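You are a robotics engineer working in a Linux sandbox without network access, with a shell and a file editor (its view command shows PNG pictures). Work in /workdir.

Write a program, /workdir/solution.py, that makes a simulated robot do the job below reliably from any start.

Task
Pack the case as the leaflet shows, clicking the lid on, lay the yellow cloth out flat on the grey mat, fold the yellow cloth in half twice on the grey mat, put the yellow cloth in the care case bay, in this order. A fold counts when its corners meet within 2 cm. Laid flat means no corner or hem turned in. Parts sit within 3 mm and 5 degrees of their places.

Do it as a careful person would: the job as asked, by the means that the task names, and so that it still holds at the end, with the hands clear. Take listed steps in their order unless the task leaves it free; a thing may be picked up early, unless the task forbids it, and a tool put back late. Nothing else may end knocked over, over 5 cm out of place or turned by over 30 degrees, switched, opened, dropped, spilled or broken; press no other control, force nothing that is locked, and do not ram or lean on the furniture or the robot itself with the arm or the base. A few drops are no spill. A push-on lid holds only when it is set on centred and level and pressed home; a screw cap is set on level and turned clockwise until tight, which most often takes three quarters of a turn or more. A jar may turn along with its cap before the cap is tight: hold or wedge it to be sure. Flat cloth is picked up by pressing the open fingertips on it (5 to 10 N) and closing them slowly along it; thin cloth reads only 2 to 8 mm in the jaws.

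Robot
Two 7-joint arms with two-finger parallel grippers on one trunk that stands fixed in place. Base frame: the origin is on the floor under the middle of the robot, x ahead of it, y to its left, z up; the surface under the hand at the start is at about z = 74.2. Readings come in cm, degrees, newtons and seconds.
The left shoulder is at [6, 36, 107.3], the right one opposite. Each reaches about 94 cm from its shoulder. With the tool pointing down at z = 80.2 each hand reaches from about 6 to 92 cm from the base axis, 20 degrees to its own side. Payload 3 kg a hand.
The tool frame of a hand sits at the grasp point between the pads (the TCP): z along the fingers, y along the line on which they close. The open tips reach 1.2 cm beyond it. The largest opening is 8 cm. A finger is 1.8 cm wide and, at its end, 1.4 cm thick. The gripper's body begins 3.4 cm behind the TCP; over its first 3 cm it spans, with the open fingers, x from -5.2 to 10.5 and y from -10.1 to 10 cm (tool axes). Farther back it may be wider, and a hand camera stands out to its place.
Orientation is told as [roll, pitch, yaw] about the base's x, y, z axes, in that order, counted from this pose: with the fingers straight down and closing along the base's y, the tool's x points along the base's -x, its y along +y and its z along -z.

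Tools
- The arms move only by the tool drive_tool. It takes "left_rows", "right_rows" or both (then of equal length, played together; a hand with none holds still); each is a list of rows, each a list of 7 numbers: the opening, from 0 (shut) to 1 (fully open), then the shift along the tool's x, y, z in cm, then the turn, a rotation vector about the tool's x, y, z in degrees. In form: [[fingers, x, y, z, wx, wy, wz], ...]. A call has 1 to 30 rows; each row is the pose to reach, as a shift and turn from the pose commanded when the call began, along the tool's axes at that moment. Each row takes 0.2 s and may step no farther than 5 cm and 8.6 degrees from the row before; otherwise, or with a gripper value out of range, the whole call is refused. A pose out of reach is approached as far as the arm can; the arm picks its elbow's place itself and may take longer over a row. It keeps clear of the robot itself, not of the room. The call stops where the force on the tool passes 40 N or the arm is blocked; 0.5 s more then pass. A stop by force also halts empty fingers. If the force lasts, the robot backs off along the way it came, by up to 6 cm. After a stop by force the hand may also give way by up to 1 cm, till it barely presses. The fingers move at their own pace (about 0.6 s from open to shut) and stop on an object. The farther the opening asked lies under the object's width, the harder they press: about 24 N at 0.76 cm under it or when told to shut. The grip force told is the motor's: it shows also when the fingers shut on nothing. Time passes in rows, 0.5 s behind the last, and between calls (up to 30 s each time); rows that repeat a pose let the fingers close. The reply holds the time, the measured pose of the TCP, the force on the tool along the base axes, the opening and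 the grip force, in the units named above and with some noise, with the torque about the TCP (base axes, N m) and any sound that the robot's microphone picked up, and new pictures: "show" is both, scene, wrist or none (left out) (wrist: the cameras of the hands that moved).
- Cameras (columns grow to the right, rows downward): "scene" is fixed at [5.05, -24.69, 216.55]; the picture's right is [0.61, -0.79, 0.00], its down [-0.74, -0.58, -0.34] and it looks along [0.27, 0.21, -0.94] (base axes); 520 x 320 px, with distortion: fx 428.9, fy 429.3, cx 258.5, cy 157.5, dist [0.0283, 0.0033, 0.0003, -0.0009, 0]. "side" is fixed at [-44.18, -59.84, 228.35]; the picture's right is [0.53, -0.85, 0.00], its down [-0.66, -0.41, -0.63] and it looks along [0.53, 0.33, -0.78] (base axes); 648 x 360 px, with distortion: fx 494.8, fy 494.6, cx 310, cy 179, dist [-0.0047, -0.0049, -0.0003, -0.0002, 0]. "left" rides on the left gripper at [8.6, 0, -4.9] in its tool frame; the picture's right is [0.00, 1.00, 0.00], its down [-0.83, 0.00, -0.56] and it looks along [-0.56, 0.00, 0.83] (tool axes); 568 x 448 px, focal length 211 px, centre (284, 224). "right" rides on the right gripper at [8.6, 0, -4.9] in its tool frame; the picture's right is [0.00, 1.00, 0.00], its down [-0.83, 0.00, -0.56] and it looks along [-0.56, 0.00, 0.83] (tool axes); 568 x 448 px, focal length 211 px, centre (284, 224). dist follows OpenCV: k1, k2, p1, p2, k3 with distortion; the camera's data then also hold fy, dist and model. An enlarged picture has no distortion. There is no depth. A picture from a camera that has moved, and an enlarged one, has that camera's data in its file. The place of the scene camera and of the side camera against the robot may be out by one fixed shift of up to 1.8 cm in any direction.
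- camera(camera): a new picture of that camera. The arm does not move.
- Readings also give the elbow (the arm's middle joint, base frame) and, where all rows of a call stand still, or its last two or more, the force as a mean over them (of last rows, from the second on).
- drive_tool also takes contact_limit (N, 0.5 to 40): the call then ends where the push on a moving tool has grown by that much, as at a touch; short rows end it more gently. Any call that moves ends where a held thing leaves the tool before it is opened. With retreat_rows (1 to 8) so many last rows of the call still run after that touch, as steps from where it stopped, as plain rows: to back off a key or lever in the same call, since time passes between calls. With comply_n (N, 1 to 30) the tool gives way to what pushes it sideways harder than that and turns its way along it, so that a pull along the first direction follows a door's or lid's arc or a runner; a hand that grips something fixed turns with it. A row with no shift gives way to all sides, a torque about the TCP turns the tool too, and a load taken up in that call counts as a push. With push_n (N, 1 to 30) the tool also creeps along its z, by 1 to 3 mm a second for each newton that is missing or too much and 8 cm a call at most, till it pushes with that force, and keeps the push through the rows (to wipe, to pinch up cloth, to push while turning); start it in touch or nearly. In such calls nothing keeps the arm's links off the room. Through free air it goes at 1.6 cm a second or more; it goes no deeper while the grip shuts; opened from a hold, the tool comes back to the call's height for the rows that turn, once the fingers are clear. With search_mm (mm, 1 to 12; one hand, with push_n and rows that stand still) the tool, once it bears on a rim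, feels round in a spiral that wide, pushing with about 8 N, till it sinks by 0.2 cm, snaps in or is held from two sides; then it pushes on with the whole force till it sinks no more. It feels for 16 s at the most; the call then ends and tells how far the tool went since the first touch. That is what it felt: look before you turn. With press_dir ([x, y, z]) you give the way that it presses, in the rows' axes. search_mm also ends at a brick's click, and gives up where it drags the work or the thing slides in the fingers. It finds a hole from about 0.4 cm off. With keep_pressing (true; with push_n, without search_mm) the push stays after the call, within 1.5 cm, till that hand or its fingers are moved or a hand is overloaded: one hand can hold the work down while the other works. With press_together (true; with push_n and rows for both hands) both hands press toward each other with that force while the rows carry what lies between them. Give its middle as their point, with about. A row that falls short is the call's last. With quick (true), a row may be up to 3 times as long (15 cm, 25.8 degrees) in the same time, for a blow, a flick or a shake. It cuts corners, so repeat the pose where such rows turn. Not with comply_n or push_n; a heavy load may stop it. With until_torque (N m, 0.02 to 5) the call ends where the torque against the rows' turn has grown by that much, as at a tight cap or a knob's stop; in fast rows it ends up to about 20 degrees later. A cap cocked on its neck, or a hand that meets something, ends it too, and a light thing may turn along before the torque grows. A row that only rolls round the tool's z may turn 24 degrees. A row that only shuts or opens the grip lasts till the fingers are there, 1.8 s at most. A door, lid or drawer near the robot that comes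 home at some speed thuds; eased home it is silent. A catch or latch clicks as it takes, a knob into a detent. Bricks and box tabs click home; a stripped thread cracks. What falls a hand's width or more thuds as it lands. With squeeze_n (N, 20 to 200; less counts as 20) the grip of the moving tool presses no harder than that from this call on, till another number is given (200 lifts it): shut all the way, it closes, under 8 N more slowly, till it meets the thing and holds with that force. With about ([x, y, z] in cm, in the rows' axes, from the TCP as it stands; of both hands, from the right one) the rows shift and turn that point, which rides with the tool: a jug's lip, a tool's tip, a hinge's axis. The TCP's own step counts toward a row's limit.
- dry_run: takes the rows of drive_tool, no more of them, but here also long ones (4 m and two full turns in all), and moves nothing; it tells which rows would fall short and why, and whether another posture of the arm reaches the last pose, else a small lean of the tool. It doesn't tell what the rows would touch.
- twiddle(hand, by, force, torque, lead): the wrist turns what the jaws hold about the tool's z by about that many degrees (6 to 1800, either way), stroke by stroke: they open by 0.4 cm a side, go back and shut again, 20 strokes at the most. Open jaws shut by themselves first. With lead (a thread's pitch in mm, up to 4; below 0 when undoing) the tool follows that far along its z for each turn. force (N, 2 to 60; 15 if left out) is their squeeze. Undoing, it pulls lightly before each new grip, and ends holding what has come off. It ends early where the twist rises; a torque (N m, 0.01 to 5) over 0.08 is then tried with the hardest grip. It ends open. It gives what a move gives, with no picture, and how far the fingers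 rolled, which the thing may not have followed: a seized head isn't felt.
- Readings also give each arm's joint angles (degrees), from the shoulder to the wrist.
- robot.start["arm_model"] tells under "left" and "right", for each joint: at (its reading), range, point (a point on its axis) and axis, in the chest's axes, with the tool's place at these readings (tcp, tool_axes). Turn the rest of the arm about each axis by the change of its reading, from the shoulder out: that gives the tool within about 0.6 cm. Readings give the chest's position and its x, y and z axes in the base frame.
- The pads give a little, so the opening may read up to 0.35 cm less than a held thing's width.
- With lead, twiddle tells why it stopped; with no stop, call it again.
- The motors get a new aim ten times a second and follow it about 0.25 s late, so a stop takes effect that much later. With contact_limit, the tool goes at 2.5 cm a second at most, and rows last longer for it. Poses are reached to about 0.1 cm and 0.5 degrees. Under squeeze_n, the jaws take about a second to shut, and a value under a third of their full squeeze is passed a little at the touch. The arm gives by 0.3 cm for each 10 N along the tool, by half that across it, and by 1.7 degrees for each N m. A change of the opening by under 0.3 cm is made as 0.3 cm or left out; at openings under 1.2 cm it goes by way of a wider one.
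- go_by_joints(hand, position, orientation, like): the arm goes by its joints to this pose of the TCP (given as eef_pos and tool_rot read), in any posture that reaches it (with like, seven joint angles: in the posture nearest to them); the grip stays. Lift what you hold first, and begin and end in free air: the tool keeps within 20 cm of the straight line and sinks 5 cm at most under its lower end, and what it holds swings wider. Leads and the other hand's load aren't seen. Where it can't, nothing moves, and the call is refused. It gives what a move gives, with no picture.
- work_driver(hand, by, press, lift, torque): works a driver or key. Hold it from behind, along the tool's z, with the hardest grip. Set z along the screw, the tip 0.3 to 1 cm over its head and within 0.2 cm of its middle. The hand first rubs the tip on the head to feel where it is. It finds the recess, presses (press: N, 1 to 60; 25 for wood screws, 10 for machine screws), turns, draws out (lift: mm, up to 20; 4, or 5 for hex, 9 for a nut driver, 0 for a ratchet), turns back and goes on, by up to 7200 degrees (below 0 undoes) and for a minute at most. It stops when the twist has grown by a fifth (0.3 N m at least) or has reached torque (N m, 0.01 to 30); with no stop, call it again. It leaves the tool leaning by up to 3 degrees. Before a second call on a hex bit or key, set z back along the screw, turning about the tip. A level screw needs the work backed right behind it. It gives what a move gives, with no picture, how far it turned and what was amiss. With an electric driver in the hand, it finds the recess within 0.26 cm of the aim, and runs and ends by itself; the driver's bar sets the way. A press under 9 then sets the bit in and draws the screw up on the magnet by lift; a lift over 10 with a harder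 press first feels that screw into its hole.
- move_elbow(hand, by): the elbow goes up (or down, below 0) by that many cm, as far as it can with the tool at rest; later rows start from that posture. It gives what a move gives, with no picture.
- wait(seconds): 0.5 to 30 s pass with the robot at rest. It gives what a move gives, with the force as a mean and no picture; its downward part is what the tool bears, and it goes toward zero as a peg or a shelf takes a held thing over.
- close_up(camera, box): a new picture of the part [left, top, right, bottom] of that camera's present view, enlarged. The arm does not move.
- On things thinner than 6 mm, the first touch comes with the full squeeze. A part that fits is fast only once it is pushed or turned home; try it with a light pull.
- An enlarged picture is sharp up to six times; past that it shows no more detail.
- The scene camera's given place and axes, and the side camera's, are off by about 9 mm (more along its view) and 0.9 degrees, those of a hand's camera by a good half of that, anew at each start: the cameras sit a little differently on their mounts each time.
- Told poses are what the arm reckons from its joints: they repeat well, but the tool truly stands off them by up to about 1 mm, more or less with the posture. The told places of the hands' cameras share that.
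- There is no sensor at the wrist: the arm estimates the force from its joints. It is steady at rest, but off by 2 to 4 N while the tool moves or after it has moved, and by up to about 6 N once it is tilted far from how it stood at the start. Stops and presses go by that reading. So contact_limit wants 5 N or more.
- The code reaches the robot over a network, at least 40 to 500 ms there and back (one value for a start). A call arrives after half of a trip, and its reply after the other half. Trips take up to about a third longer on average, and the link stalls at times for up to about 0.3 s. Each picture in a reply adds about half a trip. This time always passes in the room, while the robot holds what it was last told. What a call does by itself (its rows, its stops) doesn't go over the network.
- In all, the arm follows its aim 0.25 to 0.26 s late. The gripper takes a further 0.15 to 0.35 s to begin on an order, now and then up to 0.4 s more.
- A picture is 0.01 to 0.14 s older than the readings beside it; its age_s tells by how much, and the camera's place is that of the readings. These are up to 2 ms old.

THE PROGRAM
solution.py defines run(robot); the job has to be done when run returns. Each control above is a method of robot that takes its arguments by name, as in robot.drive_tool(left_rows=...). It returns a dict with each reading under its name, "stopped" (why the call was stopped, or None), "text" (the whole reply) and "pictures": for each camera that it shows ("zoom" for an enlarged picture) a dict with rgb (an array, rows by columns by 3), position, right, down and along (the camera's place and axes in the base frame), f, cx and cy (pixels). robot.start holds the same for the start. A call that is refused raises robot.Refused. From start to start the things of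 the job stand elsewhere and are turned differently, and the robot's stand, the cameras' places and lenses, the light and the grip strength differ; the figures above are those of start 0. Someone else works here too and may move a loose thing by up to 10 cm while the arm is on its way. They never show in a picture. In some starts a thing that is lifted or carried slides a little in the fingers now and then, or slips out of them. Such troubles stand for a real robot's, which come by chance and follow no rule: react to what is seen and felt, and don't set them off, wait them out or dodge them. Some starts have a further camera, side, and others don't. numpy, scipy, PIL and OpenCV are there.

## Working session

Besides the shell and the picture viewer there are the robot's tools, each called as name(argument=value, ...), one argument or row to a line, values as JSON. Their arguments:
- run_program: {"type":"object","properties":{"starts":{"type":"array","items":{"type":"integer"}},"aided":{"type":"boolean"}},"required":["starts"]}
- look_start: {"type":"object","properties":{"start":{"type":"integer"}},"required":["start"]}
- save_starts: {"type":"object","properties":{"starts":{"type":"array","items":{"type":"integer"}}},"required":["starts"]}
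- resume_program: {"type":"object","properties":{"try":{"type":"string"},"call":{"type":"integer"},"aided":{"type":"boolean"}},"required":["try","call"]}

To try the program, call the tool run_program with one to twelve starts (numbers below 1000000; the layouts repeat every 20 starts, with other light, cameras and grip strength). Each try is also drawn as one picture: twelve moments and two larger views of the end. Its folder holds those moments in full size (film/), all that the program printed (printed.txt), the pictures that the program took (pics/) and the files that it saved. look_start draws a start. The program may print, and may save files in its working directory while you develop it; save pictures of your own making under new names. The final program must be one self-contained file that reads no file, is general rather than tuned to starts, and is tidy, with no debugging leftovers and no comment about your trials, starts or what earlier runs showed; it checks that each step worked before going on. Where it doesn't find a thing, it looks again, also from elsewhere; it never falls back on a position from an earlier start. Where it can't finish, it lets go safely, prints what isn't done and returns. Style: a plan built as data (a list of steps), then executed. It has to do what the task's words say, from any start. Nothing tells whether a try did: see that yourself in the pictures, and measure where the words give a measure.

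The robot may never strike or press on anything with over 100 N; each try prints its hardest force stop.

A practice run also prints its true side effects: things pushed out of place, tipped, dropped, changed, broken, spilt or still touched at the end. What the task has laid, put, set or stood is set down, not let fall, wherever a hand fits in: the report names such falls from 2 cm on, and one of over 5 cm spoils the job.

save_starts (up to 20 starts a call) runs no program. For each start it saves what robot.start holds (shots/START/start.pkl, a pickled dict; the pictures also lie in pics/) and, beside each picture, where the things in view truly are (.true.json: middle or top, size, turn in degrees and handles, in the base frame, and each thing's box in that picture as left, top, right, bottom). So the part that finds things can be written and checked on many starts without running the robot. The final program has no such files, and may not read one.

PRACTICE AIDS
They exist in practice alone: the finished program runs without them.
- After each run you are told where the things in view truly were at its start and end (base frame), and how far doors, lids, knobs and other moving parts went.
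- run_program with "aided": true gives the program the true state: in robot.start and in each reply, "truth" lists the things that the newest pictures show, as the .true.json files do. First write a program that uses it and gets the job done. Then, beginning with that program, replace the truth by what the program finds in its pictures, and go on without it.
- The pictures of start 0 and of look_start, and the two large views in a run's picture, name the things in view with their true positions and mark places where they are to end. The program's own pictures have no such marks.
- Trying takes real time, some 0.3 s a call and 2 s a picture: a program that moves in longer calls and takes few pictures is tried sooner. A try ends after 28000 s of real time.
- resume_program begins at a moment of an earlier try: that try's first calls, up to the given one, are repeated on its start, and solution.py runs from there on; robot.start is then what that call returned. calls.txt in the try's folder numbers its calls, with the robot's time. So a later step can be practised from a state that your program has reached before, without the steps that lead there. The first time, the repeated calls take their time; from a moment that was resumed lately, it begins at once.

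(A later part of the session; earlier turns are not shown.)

View /workdir/v/s.png

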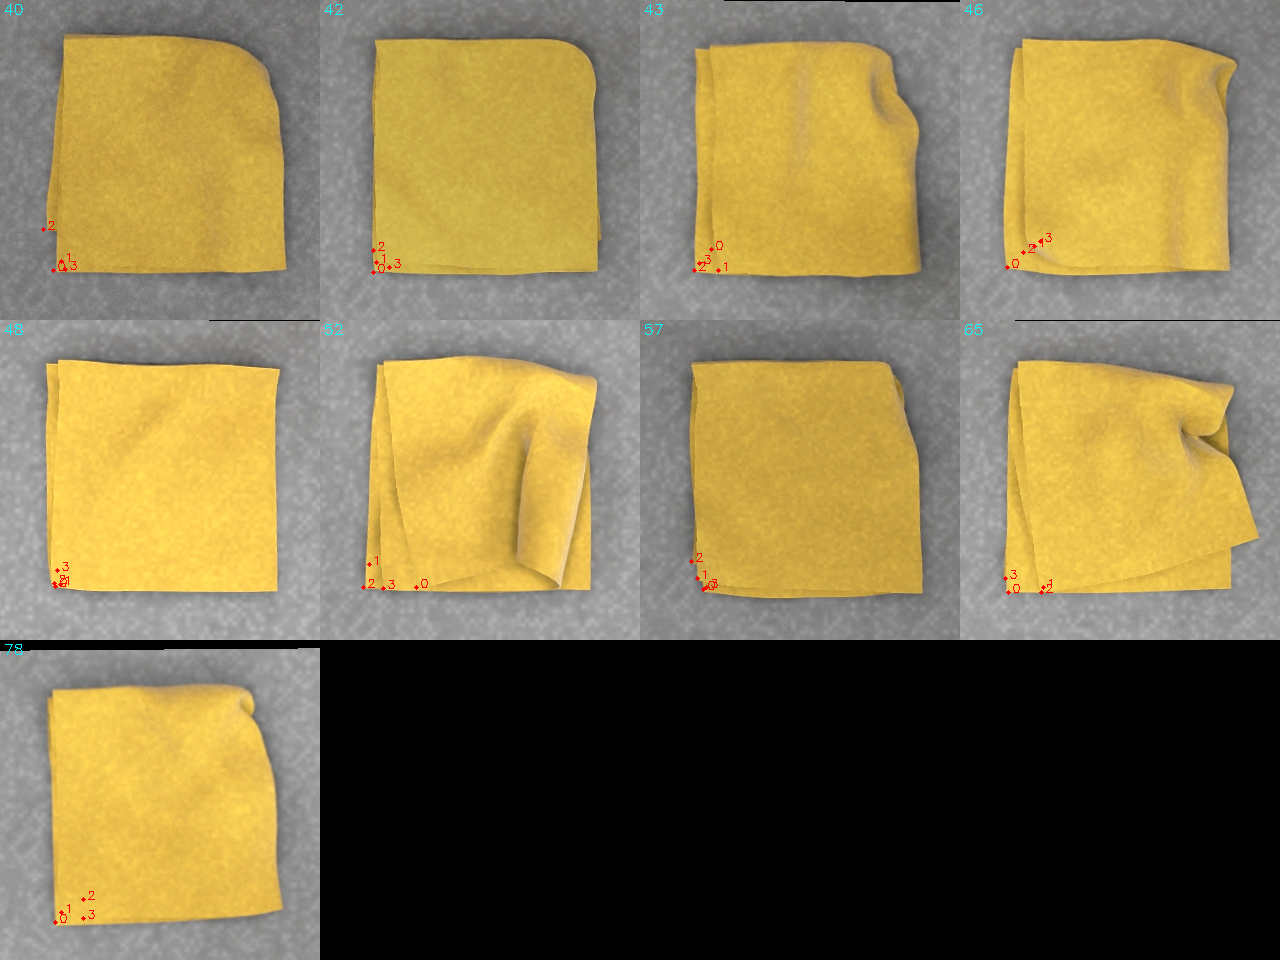

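```bash
cd /workdir; ls; ls src dev; wc -l src/*; cat dev/mkfull.sh; cat dev/full.py
```

```text
__pycache__
dev
pics
runs
shots
solution.py
src
src_bak_1020
src_bak_1135
start0
v
dev:
a1.py
a2.py
base0.py
base1.py
c1.py
c2.py
c3.py
c4.py
c5.py
c6.py
c7.py
c8.py
c9.py
chead.py
chead2.py
chead_old.py
devhead.py
e1.py
e2.py
e3.py
e4.py
e5.py
full.py
l2.sh
lay.py
lg.sh
lib.py
lo.sh
mk.sh
mkfull.sh
mock.py
pk.py
sheet.py
show.sh
sp.sh
src_bak1
src_bak2
stow_corner.txt
sub.py
surv.py
surv2.py
surv3.py
t_cal.py
t_case.py
t_col.py
t_curl.py
t_curl2.py
t_follow.py
t_held.py
t_hem.py
t_holes.py
t_holes2.py
t_ly.py
t_ly2.py
t_ly3.py
t_near.py
t_parts.py
t_side.py
t_tin.py
t_tin2.py
t_v.py
t_wax.py
tmp.py
tops.py
util.py
variant
x_dbg.py
x_lie.py
x_pack.py

src:
s00_head.py
s10_geom.py
s20_parts.py
s30_cloth.py
s40_rig.py
s45_bench.py
s50_pack.py
s60_cloth_hands.py
s70_spread.py
s80_fold.py
s90_plan.py
    22 src/s00_head.py
   236 src/s10_geom.py
   296 src/s20_parts.py
   133 src/s30_cloth.py
   216 src/s40_rig.py
   179 src/s45_bench.py
   433 src/s50_pack.py
   196 src/s60_cloth_hands.py
   342 src/s70_spread.py
   184 src/s80_fold.py
    50 src/s90_plan.py
  2287 total
#!/bin/bash
cd /workdir; cat src/s[0-9]*.py dev/devhead.py dev/chead.py ${1:-dev/full.py} > solution.py; python3 -m py_compile solution.py; date
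CAP=[1e9]
def dev_step(bench,step):
    if step.goal.endswith('brush'):
        pickle.dump({'table':bench.table,'mat':bench.mat.__dict__,'case':bench.case.__dict__,'mount':bench.rig.mount,'grey':bench.rig.grey},open('bench.pkl','wb'))
        note('PACKED'); CAP[0]=bench.rig.state['clock']+LIMIT
    elif 'cloth' in step.goal: cloth_note('STATE')
    if 'flat' in step.goal: note('FLAT size'); CAP[0]=max(CAP[0],bench.rig.state['clock']+300)
_fin=Spreader.finish
def _f(self):
    if self.rig.state['clock']>CAP[0] or self.rig.state['clock']>HARD: raise Trouble('time cap')
    return _fin(self)
Spreader.finish=_f
LIMIT=600; HARD=1400
```

```bash
cd /workdir; cat src/s00_head.py src/s30_cloth.py src/s40_rig.py
```

```text
"""Pack a care case, then lay out, fold and stow its cloth, with two arms.

All lengths are in cm and all angles in degrees, in the robot's base frame.
The hand cameras are calibrated on the mat first; everything else is found in their pictures.
"""
from dataclasses import dataclass
from functools import partial
from typing import Callable

import cv2
import numpy as np
from scipy import ndimage, optimize
from scipy.spatial.transform import Rotation

HANDS = ("left", "right")
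UP = np.array([0.0, 0.0, 1.0])


class Trouble(Exception):
    """A step cannot be completed."""


# ---------------------------------------------------------------- the cloth as pictures show it

def yellowness(tones):
    """From 0 to 1: how far a colour lies from the table's, the mat's and the case's toward the cloth's."""
    return np.clip((-tones[..., 2] - 0.30) / 0.3, 0, 1) * (tones[..., 1] > 0.05) * (tones[..., 1] < 0.36)


def cloth_places(pictures, centre, z):
    """Places at height z, half a cm apart, of the largest patch that is yellow in all these pictures."""
    grid = Grid(centre, 50, 2)
    votes = np.array([grid.view(p, z, yellowness(p.tones()).astype(np.float32)) for p in pictures])
    yellow = (np.nan_to_num(votes, nan=1).min(0) > 0.5) & np.isfinite(votes).any(0)
    labels, count = ndimage.label(ndimage.binary_opening(yellow))
    if not count:
        return np.zeros((0, 2))
    return grid.places()[labels == 1 + np.argmax(np.bincount(labels.ravel())[1:])]


@dataclass
class Tip:
    """A point of the cloth's outline: the way into the cloth, the angle there, and how crooked its two sides are."""
    xy: np.ndarray
    inward: np.ndarray
    angle: float
    crooked: float

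    @property
    def flaw(self):
        """Under 1 for what looks like a corner of the cloth lying open."""
        return max(abs(self.angle - 89) / 13, self.crooked / 0.3)


class Outline:
    """The cloth's outline at height z, as places 0.2 cm apart, counterclockwise."""
    STEP = 0.2

    def __init__(self, picture, centre, z, half=30.0):
        self.grid = Grid(centre, half, 10)
        yellow = self.grid.view(picture, z, yellowness(picture.tones()).astype(np.float32))
        labels, count = ndimage.label(ndimage.binary_opening(np.nan_to_num(yellow) > 0.5, iterations=2))
        if (labels > 0).sum() < 30 * self.grid.density ** 2:
            raise Trouble("the cloth is not in the picture")
        self.mask = ndimage.binary_fill_holes(labels == 1 + np.argmax(np.bincount(labels.ravel())[1:]))
        self.area = self.mask.sum() / self.grid.density ** 2
        self.centre = self.grid.places(ndimage.center_of_mass(self.mask))
        unseen = np.isnan(yellow)
        unseen[[0, -1]] = unseen[:, [0, -1]] = True
        self.whole = not (ndimage.binary_dilation(self.mask, iterations=4) & unseen).any()
        contour = max(cv2.findContours(self.mask.astype(np.uint8), cv2.RETR_EXTERNAL, cv2.CHAIN_APPROX_NONE)[0], key=len)
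        points = ndimage.gaussian_filter1d(self.grid.places(contour[:, 0, ::-1]), 1.5, axis=0, mode="wrap")
        if np.sum(points[:, 0] * np.roll(points[:, 1], -1) - points[:, 1] * np.roll(points[:, 0], -1)) < 0:
            points = points[::-1]
        run = np.r_[0, np.cumsum(np.linalg.norm(points - np.roll(points, -1, 0), axis=1))]
        marks = np.arange(0, run[-1], self.STEP)
        self.points = np.stack([np.interp(marks, run[:-1], column, period=run[-1]) for column in points.T], 1)

    def stretch(self, index, start, end):
        """The outline from `start` to `end` cm beyond this point."""
        return self.points[(index + np.arange(round(start / self.STEP), round(end / self.STEP) + 1)) % len(self.points)]

    def nearest(self, xy):
        return int(np.argmin(np.linalg.norm(self.points - xy, axis=1)))

    def tip(self, index, side=4.0):
        sides = [self.stretch(index, -side, -0.8)[::-1], self.stretch(index, 0.8, side)]
        ways = [unit(np.polyfit(np.arange(len(points)), points, 1)[0]) for points in sides]
        crooked = max(np.ptp(points @ left_of(way)) for points, way in zip(sides, ways))
        angle = (bearing(ways[0]) - bearing(ways[1])) % 360
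        return Tip(self.points[index], heading(bearing(ways[1]) + angle / 2), angle, crooked)

    def edge(self, xy, half=3.5):
        """The point of the outline's straightened course next to xy, and the way into the cloth there."""
        points = self.stretch(self.nearest(xy), -half, half)
        way, middle = unit(np.polyfit(np.arange(len(points)), points, 1)[0]), points.mean(0)
        return middle + way * ((xy - middle) @ way), left_of(way)

    def box(self):
        """The middle and the direction of the smallest rectangle around the outline."""
        middle, _, yaw = cv2.minAreaRect(self.points.astype(np.float32))
        return Frame(np.array(middle), wrap(yaw, 90.0))

    def size(self):
        """The sides of that rectangle, along x and along y."""
        return np.ptp(self.box().local(self.points), axis=0)

    def apex(self, guess, signs):
        """Where two hems would meet, and by how much the outline falls short of that.

        They run along the axes of the frame `guess` and end near its origin; `signs` gives the quadrant in which they point.
        """
        local = guess.local(self.points) * signs
        hems = [local[(np.abs(local[:, 1 - axis] + 6) < 2.5) & (local[:, axis] > -3.5), axis] for axis in (0, 1)]
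        offsets = np.array([np.median(hem) if len(hem) else 3.0 for hem in hems])
        return guess.world(*offsets * signs), (offsets.sum() - local.sum(1).max()) / np.sqrt(2)

    def corners(self):
        """The outermost points toward near right, far right, far left and near left, taking the outline as a box."""
        yaw = self.box().yaw
        return [self.tip(int(np.argmax(self.points @ heading(yaw + slant)))) for slant in (-135, -45, 45, 135)]

    def bend(self, first, second):
        """How far the outline strays from the straight line on its way from one tip to the next."""
        start = self.nearest(first.xy)
        points = self.stretch(start, 0, (self.nearest(second.xy) - start) % len(self.points) * self.STEP)
        return float(np.abs((points - first.xy) @ left_of(unit(second.xy - first.xy))).max())

    def tips(self):
        """The points where the outline turns sharply."""
        reach = round(2.0 / self.STEP)
        before, after = self.points - np.roll(self.points, reach, 0), np.roll(self.points, -reach, 0) - self.points
        turning = np.degrees(np.arctan2(before[:, 0] * after[:, 1] - before[:, 1] * after[:, 0], (before * after).sum(1)))
        sharp = (turning > 35) & (turning == ndimage.maximum_filter1d(turning, 2 * reach + 1, mode="wrap"))
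        return [self.tip(index) for index in np.flatnonzero(sharp)]


def bared_width(picture, hem, inward, z):
    """How much of the lower layer shows beside the upper one's hem, a faint line; None if there is no such line."""
    step = 0.025
    along, into = np.arange(-4.0, 4.0, step), np.arange(-0.6, 2.6, step)
    points = at(hem + along[:, None, None] * left_of(inward) + into[:, None] * inward, z)
    yellow = np.nan_to_num(picture.colours(points, yellowness(picture.tones()).astype(np.float32)))
    depth = into - into[0] - ndimage.gaussian_filter1d((1 - yellow).sum(1) * step, 4)[:, None]
    bright = np.log(np.nan_to_num(picture.colours(points)[..., :2].sum(-1), nan=200) + 1)
    sharp, soft = (ndimage.gaussian_filter(bright, (5, width), order=(0, 1)) for width in (0.9, 2.5))
    line = np.clip((sharp - soft) / (np.median(np.abs(sharp - soft)) + 1e-6), -3, 8) * (depth > 0.2)
    score, total = np.zeros(len(into)), np.zeros(len(into))
    for row, depths in zip(line[::8], depth[::8]):
        options = np.stack([np.roll(score, shift) - abs(shift) for shift in (-1, 0, 1)])
        score, total = options.max(0) + row, total[(np.arange(len(into)) + 1 - options.argmax(0)) % len(into)] + depths
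    rows = len(line[::8])
    note("      line", score.max() / rows, total[np.argmax(score)] / rows)
    return total[np.argmax(score)] / rows if score.max() > 2.8 * rows else None

# ---------------------------------------------------------------- the arms

TIP = 1.2                                       # the fingertips reach this far beyond the TCP
CAMERA_PLACE = np.array([8.6, 0.0, -4.9])       # in tool axes
CAMERA_AXES = np.array([[0.0, -0.83, -0.56], [1.0, 0.0, 0.0], [0.0, -0.56, 0.83]])
PICTURE_SIZE = np.array([568, 448])
FOCAL_LENGTH = 211.0
NEAREST, REACH = 31.5, 76.0                     # from the shoulder, on the level, with the fingers down
WRIST = 20.7                                    # from the TCP back to the wrist
SIDE = {"left": 1, "right": -1}
OTHER = {"left": "right", "right": "left"}


def pose(xy, z, yaw=0.0, pitch=0.0, roll=0.0):
    return np.array([xy[0], xy[1], z, yaw, pitch, roll], float)


def raised(place, z):
    return np.r_[place[:2], z, place[3:]]


class Rig:
    """Both arms and their cameras. A pose is [x, y, z, yaw, pitch, roll] of the TCP."""

    def __init__(self, robot):
        self.robot = robot
        self.state = robot.start
        chest = np.array(self.state["chest position"])
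        self.shoulder = {h: (chest + self.state["arm_model"][h]["point"][1])[:2] for h in HANDS}
        self.shoulder_height = chest[2]
        self.opening = {h: 8.0 for h in HANDS}
        self.mount = {h: np.zeros(6) for h in HANDS}
        self.grey = {h: np.full(3, 120.0) for h in HANDS}
        self.heard = []

    # readings

    def pose(self, hand):
        roll, pitch, yaw = self.state[hand + "_tool_rot"]
        position = self.state[hand + "_eef_pos"]
        return pose(position, position[2], self.wrist_yaw(hand, position, yaw), pitch, roll)

    def width(self, hand):
        return self.state[hand + "_width"]

    def force(self, hand):
        return np.array(self.state[hand + "_contact_force"])

    def stretch(self, hand, xy):
        return np.linalg.norm(np.asarray(xy)[..., :2] - self.shoulder[hand], axis=-1)

    def easy_yaw(self, hand, xy):
        """The yaw in the middle of the wrist's range."""
        return bearing(np.asarray(xy[:2]) - self.shoulder[hand]) - 45 * SIDE[hand]

    def wrist_yaw(self, hand, xy, yaw, period=360.0):
        """Of the yaws that equal this one up to `period`, the one nearest the middle of the wrist's range."""
        middle = self.easy_yaw(hand, xy)
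        return middle + wrap(yaw - middle, period)

    def lean(self, hand, xy, yaw):
        """The least pitch at which the hand reaches this place with this yaw; 90 if none does."""
        distance = self.stretch(hand, xy)
        shift = np.clip(distance, NEAREST, REACH) - distance
        outward = heading(yaw) @ unit(np.asarray(xy[:2]) - self.shoulder[hand])
        return float(np.degrees(np.arcsin(shift / WRIST / outward))) if abs(shift) < WRIST * abs(outward) else 90.0 * bool(shift)

    # moves

    def play(self, tracks, **options):
        """Drives the hands through these poses, one per row. Returns why it stopped early, or None."""
        base = {hand: self.pose(hand) for hand in tracks}
        done, total, crowded = 0, len(next(iter(tracks.values()))), 0
        while done < total:
            count = min(30, total - done)
            for hand, track in tracks.items():
                turned = np.linalg.norm(np.array(track[done:done + count])[:, 3:] - base[hand][3:], axis=1)
                count = min(count, max(1, int(np.argmax(np.r_[turned, np.inf] > 120))))
            rows = {}
            for hand, track in tracks.items():
                axes = attitude(*base[hand][3:])
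                rows[hand + "_rows"] = [
                    [self.opening[hand] / 8, *((p[:3] - base[hand][:3]) @ axes).tolist(),
                     *Rotation.from_matrix(axes.T @ attitude(*p[3:])).as_rotvec(degrees=True).tolist()]
                    for p in track[done:done + count]]
                base[hand] = track[done + count - 1]
            self.state = self.robot.drive_tool(**rows, **options)
            if self.state.get("heard"):
                self.heard.append(str(self.state["heard"]))
            stopped = self.state["stopped"] or next((text for key, text in self.state.items() if "out of reach" in key), None)
            if not stopped:
                done += count
                continue
            if "other arm" not in stopped or crowded == 5:
                return stopped
            note("   crowded", stopped[:90], [self.state[h + "_elbow"] for h in HANDS])
            crowded += 1
            self.part_elbows()
            note("   elbows", [self.state[h + "_elbow"] for h in HANDS])
            base = {hand: self.pose(hand) for hand in tracks}
            gaps = np.max([np.linalg.norm((np.array(track[done:done + count]) - base[hand]) / [5, 5, 5, 8.6, 8.6, 8.6], axis=1)
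                           for hand, track in tracks.items()], 0)
            if gaps.min() > 0.95:
                return stopped
            done += int(np.argmin(gaps))
        return None

    def part_elbows(self):
        """Swings an elbow that points toward the other arm up, and one that points away farther out."""
        for hand in HANDS:
            place = self.pose(hand)
            wrist = (place[:3] - WRIST * attitude(*place[3:])[:, 2])[:2]
            aside = (self.state[hand + "_elbow"][:2] - self.shoulder[hand]) @ left_of(unit(wrist - self.shoulder[hand]))
            if self.state[hand + "_elbow"][2] > self.shoulder_height or aside * SIDE[hand] < 0:
                self.state = self.robot.move_elbow(hand=hand, by=25 if aside * SIDE[hand] < -2 else -4)

    def move(self, paths, step=4.0, rest=0, smooth=False, **options):
        """Moves the hands together through their waypoints, by at most `step` cm a row, and rests for some rows."""
        paths = {hand: np.vstack([self.pose(hand), path]) for hand, path in paths.items()}
        legs = np.max([np.maximum(np.linalg.norm(np.diff(path[:, :3], axis=0), axis=1) / step,
                                  np.linalg.norm(np.diff(path[:, 3:], axis=0), axis=1) / 7.0)
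                       for path in paths.values()], 0)
        if smooth:
            marks = np.r_[0, np.cumsum(legs + 1e-6)]
            ramp = np.arange(1, np.ceil(marks[-1]) + 4)
            pace = np.minimum(1, np.minimum(ramp, ramp[::-1]) / 4)
            times = np.cumsum(pace) / pace.sum() * marks[-1]
        else:
            marks = np.r_[0, np.cumsum(np.maximum(1, np.ceil(legs - 0.02)))]
            times = np.arange(1, marks[-1] + 1)
        times = np.r_[times, [marks[-1]] * rest]
        return self.play({hand: np.stack([np.interp(times, marks, column) for column in path.T], 1)
                          for hand, path in paths.items()}, **options)

    def go(self, hand, *path, **options):
        return self.move({hand: path}, **options)

    def unwind(self, hand, target):
        """Goes by the joints to a pose in free air, into the posture with the elbow up."""
        azimuth = bearing(target[:2] - self.shoulder[hand])
        like = [-SIDE[hand] * azimuth, 0, 0, 125, 0, 55, SIDE[hand] * (target[3] - azimuth)]
        try:
            self.state = self.robot.go_by_joints(hand=hand, position=target[:3].tolist(),
                                                 orientation=target[:2:-1].tolist(), like=like)
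        except self.robot.Refused:
            pass

    def twisted(self, hand):
        return abs(self.state[hand + "_joint angles"][4]) > 60

    def settle(self, hand, target, tolerance=0.035):
        """Takes out what is left of the way to `target`."""
        for _ in range(3):
            gap = target - self.pose(hand)
            if np.linalg.norm(gap[:2]) < tolerance and abs(gap[2]) < 0.1 and np.abs(gap[4:]).max() < 0.35:
                break
            self.go(hand, target, rest=1)

    def set_opening(self, hands, opening, **options):
        for hand in hands:
            self.opening[hand] = float(np.clip(opening, 0, 8))
        return self.play({hand: [self.pose(hand)] * 2 for hand in hands}, **options)

    def close_along(self, hands, openings, anchor=(0.0, 0.0), **options):
        """Takes the fingers through these openings, one per row. The finger toward `anchor` keeps its place."""
        for _ in range(3):
            rows = {}
            for hand in hands:
                self.opening[hand] = float(openings[-1])
                drift = at(anchor, 0.0) @ attitude(*self.pose(hand)[3:]) / 2
                rows[hand + "_rows"] = [[float(opening) / 8, *((openings[0] - opening) * drift).tolist(), 0.0, 0.0, 0.0]
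                                        for opening in openings]
            self.state = self.robot.drive_tool(**rows, **options)
            width = max(self.width(hand) for hand in hands)
            if not self.state["stopped"] or width < openings[-1] + 0.7:
                break
            note("    close again", self.state["stopped"][:80], width)
            openings = [width] * 3 + [opening for opening in openings if opening < width]

    def lower(self, hand, z, step=0.25, limit=5.0):
        """Goes straight down to z, and tells whether something stopped it first."""
        return self.go(hand, raised(self.pose(hand), z), step=step, contact_limit=limit) is not None

    # cameras

    @staticmethod
    def viewpoint(target, distance, yaw, pitch, straight_down=False):
        """The pose that has the camera this far from `target`: facing it, or right above it."""
        tool = attitude(yaw, pitch)
        position = np.asarray(target) - tool @ CAMERA_PLACE + distance * (UP if straight_down else -tool @ CAMERA_AXES[:, 2])
        return pose(position, position[2], yaw, pitch)

    def look(self, hand, target=None, radius=None):
        """A picture, enlarged around `target` if one is given, with the hand itself blanked."""
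        place = self.pose(hand)
        tool = attitude(*place[3:])
        if target is None:
            data = self.robot.camera(camera=hand)["pictures"][hand]
        else:
            offset = ((np.asarray(target) - place[:3]) @ tool - CAMERA_PLACE) @ CAMERA_AXES
            depth = max(offset[2], 1.0)
            half = PICTURE_SIZE / PICTURE_SIZE[1] * np.clip(radius * FOCAL_LENGTH / depth, 38, PICTURE_SIZE[1] / 2)
            middle = np.clip(PICTURE_SIZE / 2 + FOCAL_LENGTH * offset[:2] / depth, half, PICTURE_SIZE - half)
            box = np.clip(np.r_[middle - half, middle + half].round(), 0, np.tile(PICTURE_SIZE, 2))
            data = self.robot.close_up(camera=hand, box=box.astype(int).tolist())["pictures"]["zoom"]
        picture = Picture(data, self.mount[hand], self.grey[hand])
        gap = self.width(hand) / 2
        margin = 0.8 if self.mount[hand].any() else 5.0
        for side in (1, -1):
            finger = np.r_[box_corners((-0.95, 0.95), (side * gap, side * (gap + 1.45)), (TIP, -1.0)),
                           box_corners((-1.1, 1.1), (side * (gap + 0.3), side * (gap + 2.8)), (-3.2, -4.4))]
            picture.hide(finger @ tool.T + place[:3], margin)
        picture.hide(box_corners((-3.2, 3.2), (-10.1, 10.1), (-3.4, -5.0)) @ tool.T + place[:3], margin)
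        return picture
```

```bash
cd /workdir; cat src/s60_cloth_hands.py src/s80_fold.py src/s90_plan.py
```

```text
# ---------------------------------------------------------------- the job: handling cloth

CLOTH_SIDE = 29.4
GATHER = 5.0  # opening from which the fingers gather flat cloth


def tilted(place, axis, degrees):
    """The pose leant about a level axis through the TCP."""
    axes = turn(degrees * at(axis, 0.0)) @ attitude(*place[3:])
    roll, pitch, yaw = Rotation.from_matrix(axes @ attitude()).as_euler("xyz", degrees=True)
    return pose(place, place[2], place[3] + wrap(yaw - place[3]), pitch, roll)


class Draper:
    """Looks at the cloth, and pinches, slides, carries and lays it."""

    def __init__(self, bench):
        self.bench, self.rig = bench, bench.rig
        self.last_seen = None  # where to look for the cloth first
        self.outline = None    # as of the last survey

    # looking

    def outline_from(self, hand, centre, height, radius, yaw=0.0, pitch=24.0):
        bench = self.bench
        picture = bench.view(hand, at(centre, bench.table), height, yaw, pitch, radius, straight_down=True)
        outline = Outline(picture, centre, bench.floor_at(centre) + 0.2, radius + 10)
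        shown(picture, outline)
        return outline

    def survey(self, radius=26.0):
        """The cloth's whole outline, from right above it."""
        bench = self.bench
        others = [bench.mat.world(2.0, left) for left in (30, 0, -28)]
        centre = others.pop(0) if self.last_seen is None else self.last_seen
        outline = None
        for attempt in range(7):
            hand = "left" if centre[1] > bench.mat.origin[1] + 12 else "right"
            try:
                outline = self.outline_from(hand, centre, 43, radius, -40 * SIDE[hand] * (attempt // 2 % 2), 18.0)
            except Trouble:
                if not others:
                    break
                centre = others.pop(0)
            else:
                if outline.whole and np.linalg.norm(outline.centre - centre) < 7:
                    break
                centre = outline.centre
            radius = 36.0
        if outline is None:
            raise Trouble("the cloth was not found")
        self.last_seen, self.outline = outline.centre, outline
        return outline

    # poses

    def aloft(self, hand, xy, height, yaw, splay=0.0):
        """The pose this high over the mat, as upright as the arm's reach allows, or splayed to the hand's own side."""
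        z = self.bench.mat_top + height
        place = tilted(pose(xy, z, yaw), (-SIDE[hand], 0.0), splay)
        wrist = place[:3] - WRIST * attitude(*place[3:])[:, 2]
        outward = wrist[:2] - self.rig.shoulder[hand]
        distance = np.linalg.norm(outward)
        reach = np.sqrt((REACH + 1) ** 2 - max(wrist[2] - self.rig.shoulder_height, 12) ** 2)
        lean = np.arcsin(np.clip((np.clip(distance, NEAREST, reach) - distance) / WRIST, -0.8, 0.8))
        return tilted(place, left_of(unit(outward)), np.degrees(lean))

    def touching(self, hand, xy, yaw, pitch=None):
        """The pose with both fingertips on the surface at xy; by default as upright as the arm's reach allows."""
        pitch = np.clip(self.rig.lean(hand, xy, yaw), -30, 35) if pitch is None else pitch
        slant = np.radians(pitch)
        return pose(xy, self.bench.floor_at(xy) + TIP * np.cos(slant) + 0.9 * abs(np.sin(slant)), yaw, pitch)

    def can_touch(self, hand, xy, yaw):
        """Whether the hand gets there, clear of the case's walls and of the parts in it."""
        bench, rig = self.bench, self.rig
        here = Frame(np.asarray(xy[:2]), yaw)
        ahead, aside = np.abs(here.local(bench.case_walls())).T
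        near = [min(gap_to_box(here.local(foot), part.radius, (-3.6, 3.6), (-10.1, 10.1)),
                    gap_to_box(here.local(foot), part.radius, (-10.5, 5.2), (-3.5, 3.5)))
                for part, foot in bench.feet.items() if foot[2] + part.height > bench.floor_at(xy) + 4.2]
        return (-30 < rig.lean(hand, xy, yaw) < 35 and abs(yaw - rig.easy_yaw(hand, xy)) < 150 and min(near, default=9) > 0.2
                and not np.any((ahead < 1.5) & (aside < GATHER / 2 + 2.2)))

    # handling

    def press(self, touches, opening):
        """Sets the fingertips down in these poses, lightly. False if a hand does not get there."""
        bench, rig = self.bench, self.rig
        for hand, touch in touches.items():
            rig.opening[hand] = opening
            hover = raised(touch, bench.table + 12)
            if np.abs(rig.pose(hand) - hover)[[0, 1, 3]].max() > 8:
                if len(touches) == 1:
                    bench.give_room(hand, hover)
                else:
                    hover = self.aloft(hand, touch[:2] + [0, 8 * SIDE[hand]], 12, touch[3])
                bench.fly(hand, hover)
        for hand, touch in touches.items():
            rig.go(hand, raised(touch, rig.pose(hand)[2]), raised(touch, touch[2] + 1.8))
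        if any(np.linalg.norm((rig.pose(hand) - touch)[:3]) > 4.5 for hand, touch in touches.items()):
            note("press: not there")
            return False
        rig.move({hand: [raised(touch, touch[2] + 0.35)] for hand, touch in touches.items()}, step=0.3, rest=1, contact_limit=8)
        rig.play({hand: [rig.pose(hand)] * 5 for hand in touches}, push_n=4)
        note("press", *[(hand[0], touch[[0, 1, 3, 4]], (rig.pose(hand) - touch)[:3], rig.force(hand)[2]) for hand, touch in touches.items()])
        return True

    def rise(self, hands, by, **options):
        self.rig.move({hand: [raised(self.rig.pose(hand), self.rig.pose(hand)[2] + by)] for hand in hands}, **options)

    def step_aside(self, hands):
        for hand in sorted(hands, key=SIDE.get):
            self.rig.go(hand, self.rig.pose(hand) + pose((0, 14 * SIDE[hand]), 6))

    def holds(self):
        """Whether the cloth is still in all hands that had it."""
        lost = {hand for hand in self.bench.holding if self.rig.width(hand) < 0.1}
        if lost:
            note("CLOTH LOST", lost, [self.rig.pose(hand)[:3] for hand in lost])
            self.rig.set_opening(lost, 2.0)
        self.bench.holding -= lost
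        return not lost

    def pinch(self, touches, opening=GATHER, anchor=np.zeros(2), push=7, least=None):
        """Presses the open fingertips on the cloth and closes them along it. True if all these hands then hold it.

        The finger toward a unit `anchor` keeps its place, and the other one does the gathering; a longer one draws it that way.
        `least` gives, for hands that need several layers, the thickness that shows that they have them.
        """
        rig = self.rig
        if not self.press(touches, opening):
            return False
        rig.close_along(touches, [*np.linspace(opening, 1.3, 7), 1.3, 1.3], anchor, push_n=push)
        for hand in touches:
            rig.opening[hand] = 0.0
        rig.move({hand: [rig.pose(hand) + pose(0.45 * anchor / max(np.linalg.norm(anchor), 1), 0.12)] for hand in touches}, rest=4)
        self.rise(touches, 0.8, step=1.0, rest=2)
        rig.play({hand: [rig.pose(hand)] * 2 for hand in touches})
        note("pinch", [(hand, rig.width(hand)) for hand in touches]); cloth_note("   pinched")
        self.bench.holding |= set(touches)
        return self.holds() and all(rig.width(hand) > (least or {}).get(hand, 0.13) for hand in touches)

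    def unpinch(self, opening=GATHER):
        """Undoes a pinch on the spot: the fingertips smooth the gathered cloth out again."""
        hands = list(self.bench.holding)
        if hands:
            self.rise(hands, -0.8, step=0.4)
            self.rig.close_along(hands, [*np.linspace(1.3, opening, 7), opening], push_n=5)
            self.release(hands, opening)

    def slide(self, touches, ends, opening=0.0, push=5):
        """Presses the fingertips on the cloth and draws its top layer along to these places."""
        rig = self.rig
        if not self.press(touches, opening):
            return
        for _ in range(2):
            if not rig.move({hand: [np.r_[ends[hand], rig.pose(hand)[2:]]] for hand in touches}, step=0.7, rest=1, push_n=push):
                break
        self.rise(touches, 6.0, step=2.5)

    def carry(self, *stations, step=3.0):
        """Takes the hands that hold the cloth through these stations. False once one of them has lost it."""
        for station in stations:
            for _ in range(3):
                stopped = self.rig.move({hand: [place] for hand, place in station.items()}, step=step, smooth=True, rest=1)
                if not self.holds():
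                    return False
                if not stopped:
                    break
        return True

    def drape(self, station, length, drag=3.0, low=TIP + 1.0):
        """Lets the cloth hang, and lays it down trailing behind the hands.

        `station(short, height)` gives the hands' poses that far short of where they end.
        `length` is how far the cloth hangs below the TCP.
        """
        run = length - 2.2 + drag
        if not self.carry(station(run, length + 3.5)):
            return False
        self.rig.play({hand: [self.rig.pose(hand)] * 3 for hand in self.bench.holding})
        cloth_note("   hung"); note("   ", [(self.rig.width(h), self.rig.force(h)) for h in self.bench.holding])
        return self.carry(station(run - 2.0, length), station(4.0, low + 3.0), station(0.0, low), step=2.5)

    def release(self, hands=None, opening=4.0):
        hands = list(self.bench.holding if hands is None else hands)
        high = {hand: [raised(self.rig.pose(hand), self.bench.table + 4)] for hand in hands
                if self.rig.pose(hand)[2] > self.bench.table + 5}
        if high:
            self.rig.move(high, step=2.5, rest=1)
        if hands:
            self.rig.set_opening(hands, opening)
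            self.bench.holding -= set(hands)
            self.rise(hands, 8.0, step=2.0)


# ---------------------------------------------------------------- the job: folding and stowing the cloth

SPLAY = {"left": 28.0, "right": 15.0}  # the second fold has the hands so close together that they must lean outward
COVER = {"left": 0.05, "right": 0.1}  # how far the heels of their fingertips then stand within the strip's edges


class Folder:
    """Folds the cloth by lifting it along its middle line and laying it down with both halves trailing."""

    def __init__(self, draper):
        self.draper, self.bench, self.rig = draper, draper.bench, draper.rig

    def measure(self, size, less, more, fill):
        """The cloth's outline, which has to be a full rectangle of about this size along x and y."""
        outline = self.draper.survey(max(size) / 2 + 6)
        excess = outline.size() - size
        dims(outline, "measure")
        note("   excess", excess, outline.area / np.prod(outline.size()))
        if not (outline.whole and -less < excess.min() and excess.max() < more and outline.area > fill * np.prod(outline.size())):
            raise Trouble("the corners of the cloth do not meet")
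        return outline

    def carry(self, stations, step):
        """Takes the cloth through these stations in one sweep."""
        self.rig.move({hand: [station[hand] for station in stations] for hand in stations[0]}, step=step, smooth=True, rest=2)
        if not self.draper.holds():
            raise Trouble("the cloth slipped out of the fingers")

    def hoist(self, height, splay):
        """The station straight above the hands."""
        return {hand: self.draper.aloft(hand, self.rig.pose(hand)[:2], height, self.rig.pose(hand)[3], splay[hand]) for hand in HANDS}

    def topple(self, way, by, opening):
        """Loosens the pinched ridge, tips it over along `way` so that the fold lies flat, and lets go."""
        hands = list(self.bench.holding)
        self.rig.close_along(hands, [0.9] * 3)
        self.rig.move({hand: [self.rig.pose(hand) + pose(by * way, 0.0)] for hand in hands}, step=1.0, smooth=True, rest=2)
        cloth_note("   toppled")
        self.draper.release(opening=opening)

    def fold_line(self, end, way, yaws, splay):
        """Gives `station(short, height)`: the hands' poses with the line between them that far short of `end`."""
        apart = (self.rig.pose("left") - self.rig.pose("right"))[:2]
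        offset = left_of(way) * np.sign(apart @ left_of(way)) * np.linalg.norm(apart) / 2
        self.draper.last_seen = end - way * CLOTH_SIDE / 4
        return lambda short, height: {
            hand: self.draper.aloft(hand, end - short * way + SIDE[hand] * offset, height, yaws[hand], splay(hand, height))
            for hand in HANDS}

    def fold_once(self):
        """Folds the flat cloth to a strip that runs along x, open to the left."""
        draper, outline = self.draper, self.draper.outline
        near_right, far_right, far_left, near_left = (corner.xy for corner in outline.corners())
        touches = {}
        for hand, ends in (("left", near_right + near_left), ("right", far_right + far_left)):
            edge, inward = outline.edge(ends / 2)
            touches[hand] = draper.touching(hand, edge + 1.3 * inward, wrap(bearing(inward), 180))
        if not draper.pinch(touches):
            draper.unpinch()
            raise Trouble("the cloth could not be pinched")
        station = self.fold_line(self.bench.mat.world(0.0, -2.5), heading(-90), dict.fromkeys(HANDS, 0.0),
                                 lambda hand, height: np.interp(height, [5, 10], [0, 20]))
        if not (draper.carry(station(CLOTH_SIDE / 3, 10.0)) and draper.drape(station, CLOTH_SIDE / 2)):
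            raise Trouble("the cloth slipped out of the fingers")
        cloth_note("   laid")
        draper.release()
        draper.step_aside(HANDS)
        self.measure([CLOTH_SIDE, CLOTH_SIDE / 2], 0.8, 1.5, 0.9)

    def edge_from_close(self, hand, xy, inward):
        """The exact place of the strip's edge next to xy, and the picture that shows it."""
        z = self.bench.mat_top + 0.15
        picture = self.bench.view(hand, at(xy, z), 13, bearing(inward), 10, 6, straight_down=True)
        show_top(picture, xy, 'edge', 5)
        return Outline(picture, xy, z, 8).edge(xy)[0], picture

    def bare_lower_hem(self, hem, inward, enough):
        """Fingertips drag only the layer that they touch, so the upper hem is slid a little off the lower one."""
        draper = self.draper
        spring, bared, shift = 0.3, 0.0, 0.0
        for attempt in range(4):
            before, (hem, picture) = hem, self.edge_from_close("left", hem, inward)
            seen = bared_width(picture, hem, inward, self.bench.mat_top + 0.15)
            bared = max(bared + shift - spring - (hem - before) @ inward, 0.0) if seen is None else seen
            if not attempt and seen is None:
                bared = 0.0
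            cloth_note("   bared %.2f %.2f" % (shift, bared))
            if bared > enough or attempt == 3:
                break
            shift, start = enough + 0.2 - bared + spring + 0.25 * (not bared), hem + (2.6 + bared) * inward
            draper.slide({"left": draper.touching("left", start, bearing(inward))}, {"left": start + shift * inward}, GATHER)
        return hem

    def pinch_strip(self, outline):
        """Pinches both layers at either end of the strip's short middle line."""
        draper = self.draper
        _, _, far_left, near_left = (corner.xy for corner in outline.corners())
        lead = unit(near_left - far_left)  # the far half comes to lie lowest, and takes the longer way round the fold
        hem, inward = outline.edge((near_left + far_left) / 2 + 0.42 * lead)
        back, across = outline.edge(hem + CLOTH_SIDE / 2 * left_of(lead) + 0.1 * lead)
        for enough in (0.58, 0.95):
            hem = self.bare_lower_hem(hem, inward, enough)
            back, _ = self.edge_from_close("right", back, across)
            draper.step_aside(["right"])
            touches = {}
            for hand, edge, way in (("left", hem, inward), ("right", back, across)):
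                slant = np.radians(SPLAY[hand])
                heel = 0.9 * np.cos(slant) - TIP * np.sin(slant)
                touches[hand] = draper.touching(hand, edge + (COVER[hand] + heel) * way, bearing(way), -SPLAY[hand])
            if draper.pinch(touches, least={"left": 0.29}):
                return
            draper.unpinch()
            draper.step_aside(HANDS)
        raise Trouble("the strip could not be pinched")

    def fold_again(self):
        """Folds the strip to a packet that is open toward the robot and to the left."""
        self.pinch_strip(self.draper.outline)
        x, y = self.bench.mat.origin
        station = self.fold_line(np.array([np.clip(x + 4, 53, 63), y + 7]), heading(0), {"left": -90, "right": 90},
                                 lambda hand, _: SPLAY[hand])
        self.carry([self.hoist(18.2, SPLAY)], 2.0)
        self.carry([station(17.2, 18.2)], 2.5)
        cloth_note("   hung")
        self.carry([station(14.2 * (1 - np.sin(angle)) + 3 - 6 * angle / np.pi, 2.4 + 11.8 * np.cos(angle))
                    for angle in np.radians(np.arange(0, 91, 15))], 2.0)
        cloth_note("   laid")
        self.topple(heading(0), 2.1, 4.0)
        self.measure([CLOTH_SIDE / 2] * 2, 1.0, 1.4, 0.93)

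    def pinch_spine(self, outline):
        """Pinches all four layers at the middle of the second fold. Gives the bearing in which that edge faces, or None.

        The inner finger draws the top layer away from the fold, which then curls up instead of buckling.
        """
        opening = 3.5
        _, far_right, far_left, _ = (corner.xy for corner in outline.corners())
        edge, inward = outline.edge((far_right + far_left) / 2)
        touch = self.draper.touching("right", edge + 1.25 * inward, self.rig.wrist_yaw("right", edge, bearing(inward) - 90))
        if self.draper.pinch({"right": tilted(touch, left_of(inward), -3.0)}, opening, 1.6 * inward, 5, {"right": 0.22}):
            return bearing(left_of(far_right - far_left))
        self.draper.release(["right"], opening)
        return None

    def tow(self, facing):
        """Draws the packet round over the mat, across the wall of the case and into the bay, always spine first."""
        case, start = self.bench.case, self.rig.pose("right")
        entry = case.yaw - 90

        def bend(xy, first, last, radius):
            centre = xy + radius * heading(first + 90)
            return [(centre - radius * heading(way + 90), way) for way in np.linspace(first, last, int(abs(last - first) / 10) + 2)]

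        def station(xy, way):
            height = np.interp(case.local(xy)[1], [-4.5, 2, 15, 21], [2.8, 5.6, 5.6, 2.4])
            return {"right": self.draper.aloft("right", xy, height, start[3] + way - facing)}

        across = entry - 62
        about = bend(start[:2], facing, across, -4.0)
        excess = case.local(bend(about[-1][0], across, entry, 6.0)[-1][0])[0] - BAY_MIDDLE
        back = bend(about[-1][0] + max(excess, 0) / np.sin(np.radians(entry - across)) * heading(across), across, entry, 6.0)
        inside = [(case.world(BAY_MIDDLE, left), entry) for left in np.linspace(case.local(back[-1][0])[1], -4.5, 13)[1:]]
        for leg in (about, back, inside):
            self.draper.last_seen = leg[-1][0] - 6 * heading(leg[-1][1])
            self.carry([station(*place) for place in leg], 1.5)
            cloth_note("   towed")
        self.topple(heading(entry), 2.0, 2.0)

    def stow(self):
        """Puts the packet into the bay, and sees that it lies there as it was folded."""
        self.bench.follow_case()
        for _ in range(3):
            facing = self.pinch_spine(self.measure([CLOTH_SIDE / 2] * 2, 1.2, 1.5, 0.92))
            if facing is not None:
                break
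        else:
            raise Trouble("the folded cloth could not be pinched")
        self.tow(facing)
        ahead, left = self.bench.case.local(self.measure([CLOTH_SIDE / 2] * 2, 1.4, 1.6, 0.91).points).T
        note("in bay", ahead.min(), ahead.max(), left.min(), left.max())
        if ahead.min() < -CASE_LENGTH / 2 or ahead.max() > RACK_EDGE + 0.5 or np.abs(left).max() > CASE_WIDTH / 2:
            raise Trouble("the cloth does not lie within the bay")


# ---------------------------------------------------------------- the plan

SETBACKS_ALLOWED = 6


@dataclass
class Step:
    """One step of the job. Its action checks its own result and raises Trouble if that is not right."""
    goal: str
    action: Callable
    back_to: str = None  # the goal of the step from which the work is then taken up again


def make_plan(bench):
    packer, draper = Packer(bench), Draper(bench)
    spreader, folder = Spreader(draper), Folder(draper)
    lay_flat = "lay the cloth out flat on the mat"
    return [
        Step("find the mat and calibrate the cameras", bench.get_bearings),
        Step("find the case", bench.locate_case),
        Step("find the parts", packer.survey),
        *(Step(f"pack the {part.name}", partial(packer.pack, part)) for part in PARTS),
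        Step(lay_flat, spreader.spread, lay_flat),
        Step("fold the cloth in half", folder.fold_once, lay_flat),
        Step("fold the cloth in half again", folder.fold_again, lay_flat),
        Step("put the cloth in the bay", folder.stow, lay_flat),
    ]


def run(robot):
    bench = Bench(robot)
    plan = make_plan(bench)
    goals = [step.goal for step in plan]
    index, setbacks = 0, 0
    while index < len(plan):
        step = plan[index]
        try:
            step.action()
            note("DONE", step.goal); dev_step(bench, step)
            index += 1
        except (Trouble, robot.Refused) as trouble:
            print(f"Could not {step.goal}: {trouble}.")
            note("TROUBLE", step.goal, trouble)
            setbacks += 1
            if step.back_to is None or setbacks > SETBACKS_ALLOWED:
                break
            index = goals.index(step.back_to)
    bench.let_go()
    print("Not done: " + "; ".join(goals[index:]) + "." if goals[index:] else "The job is done.")
```

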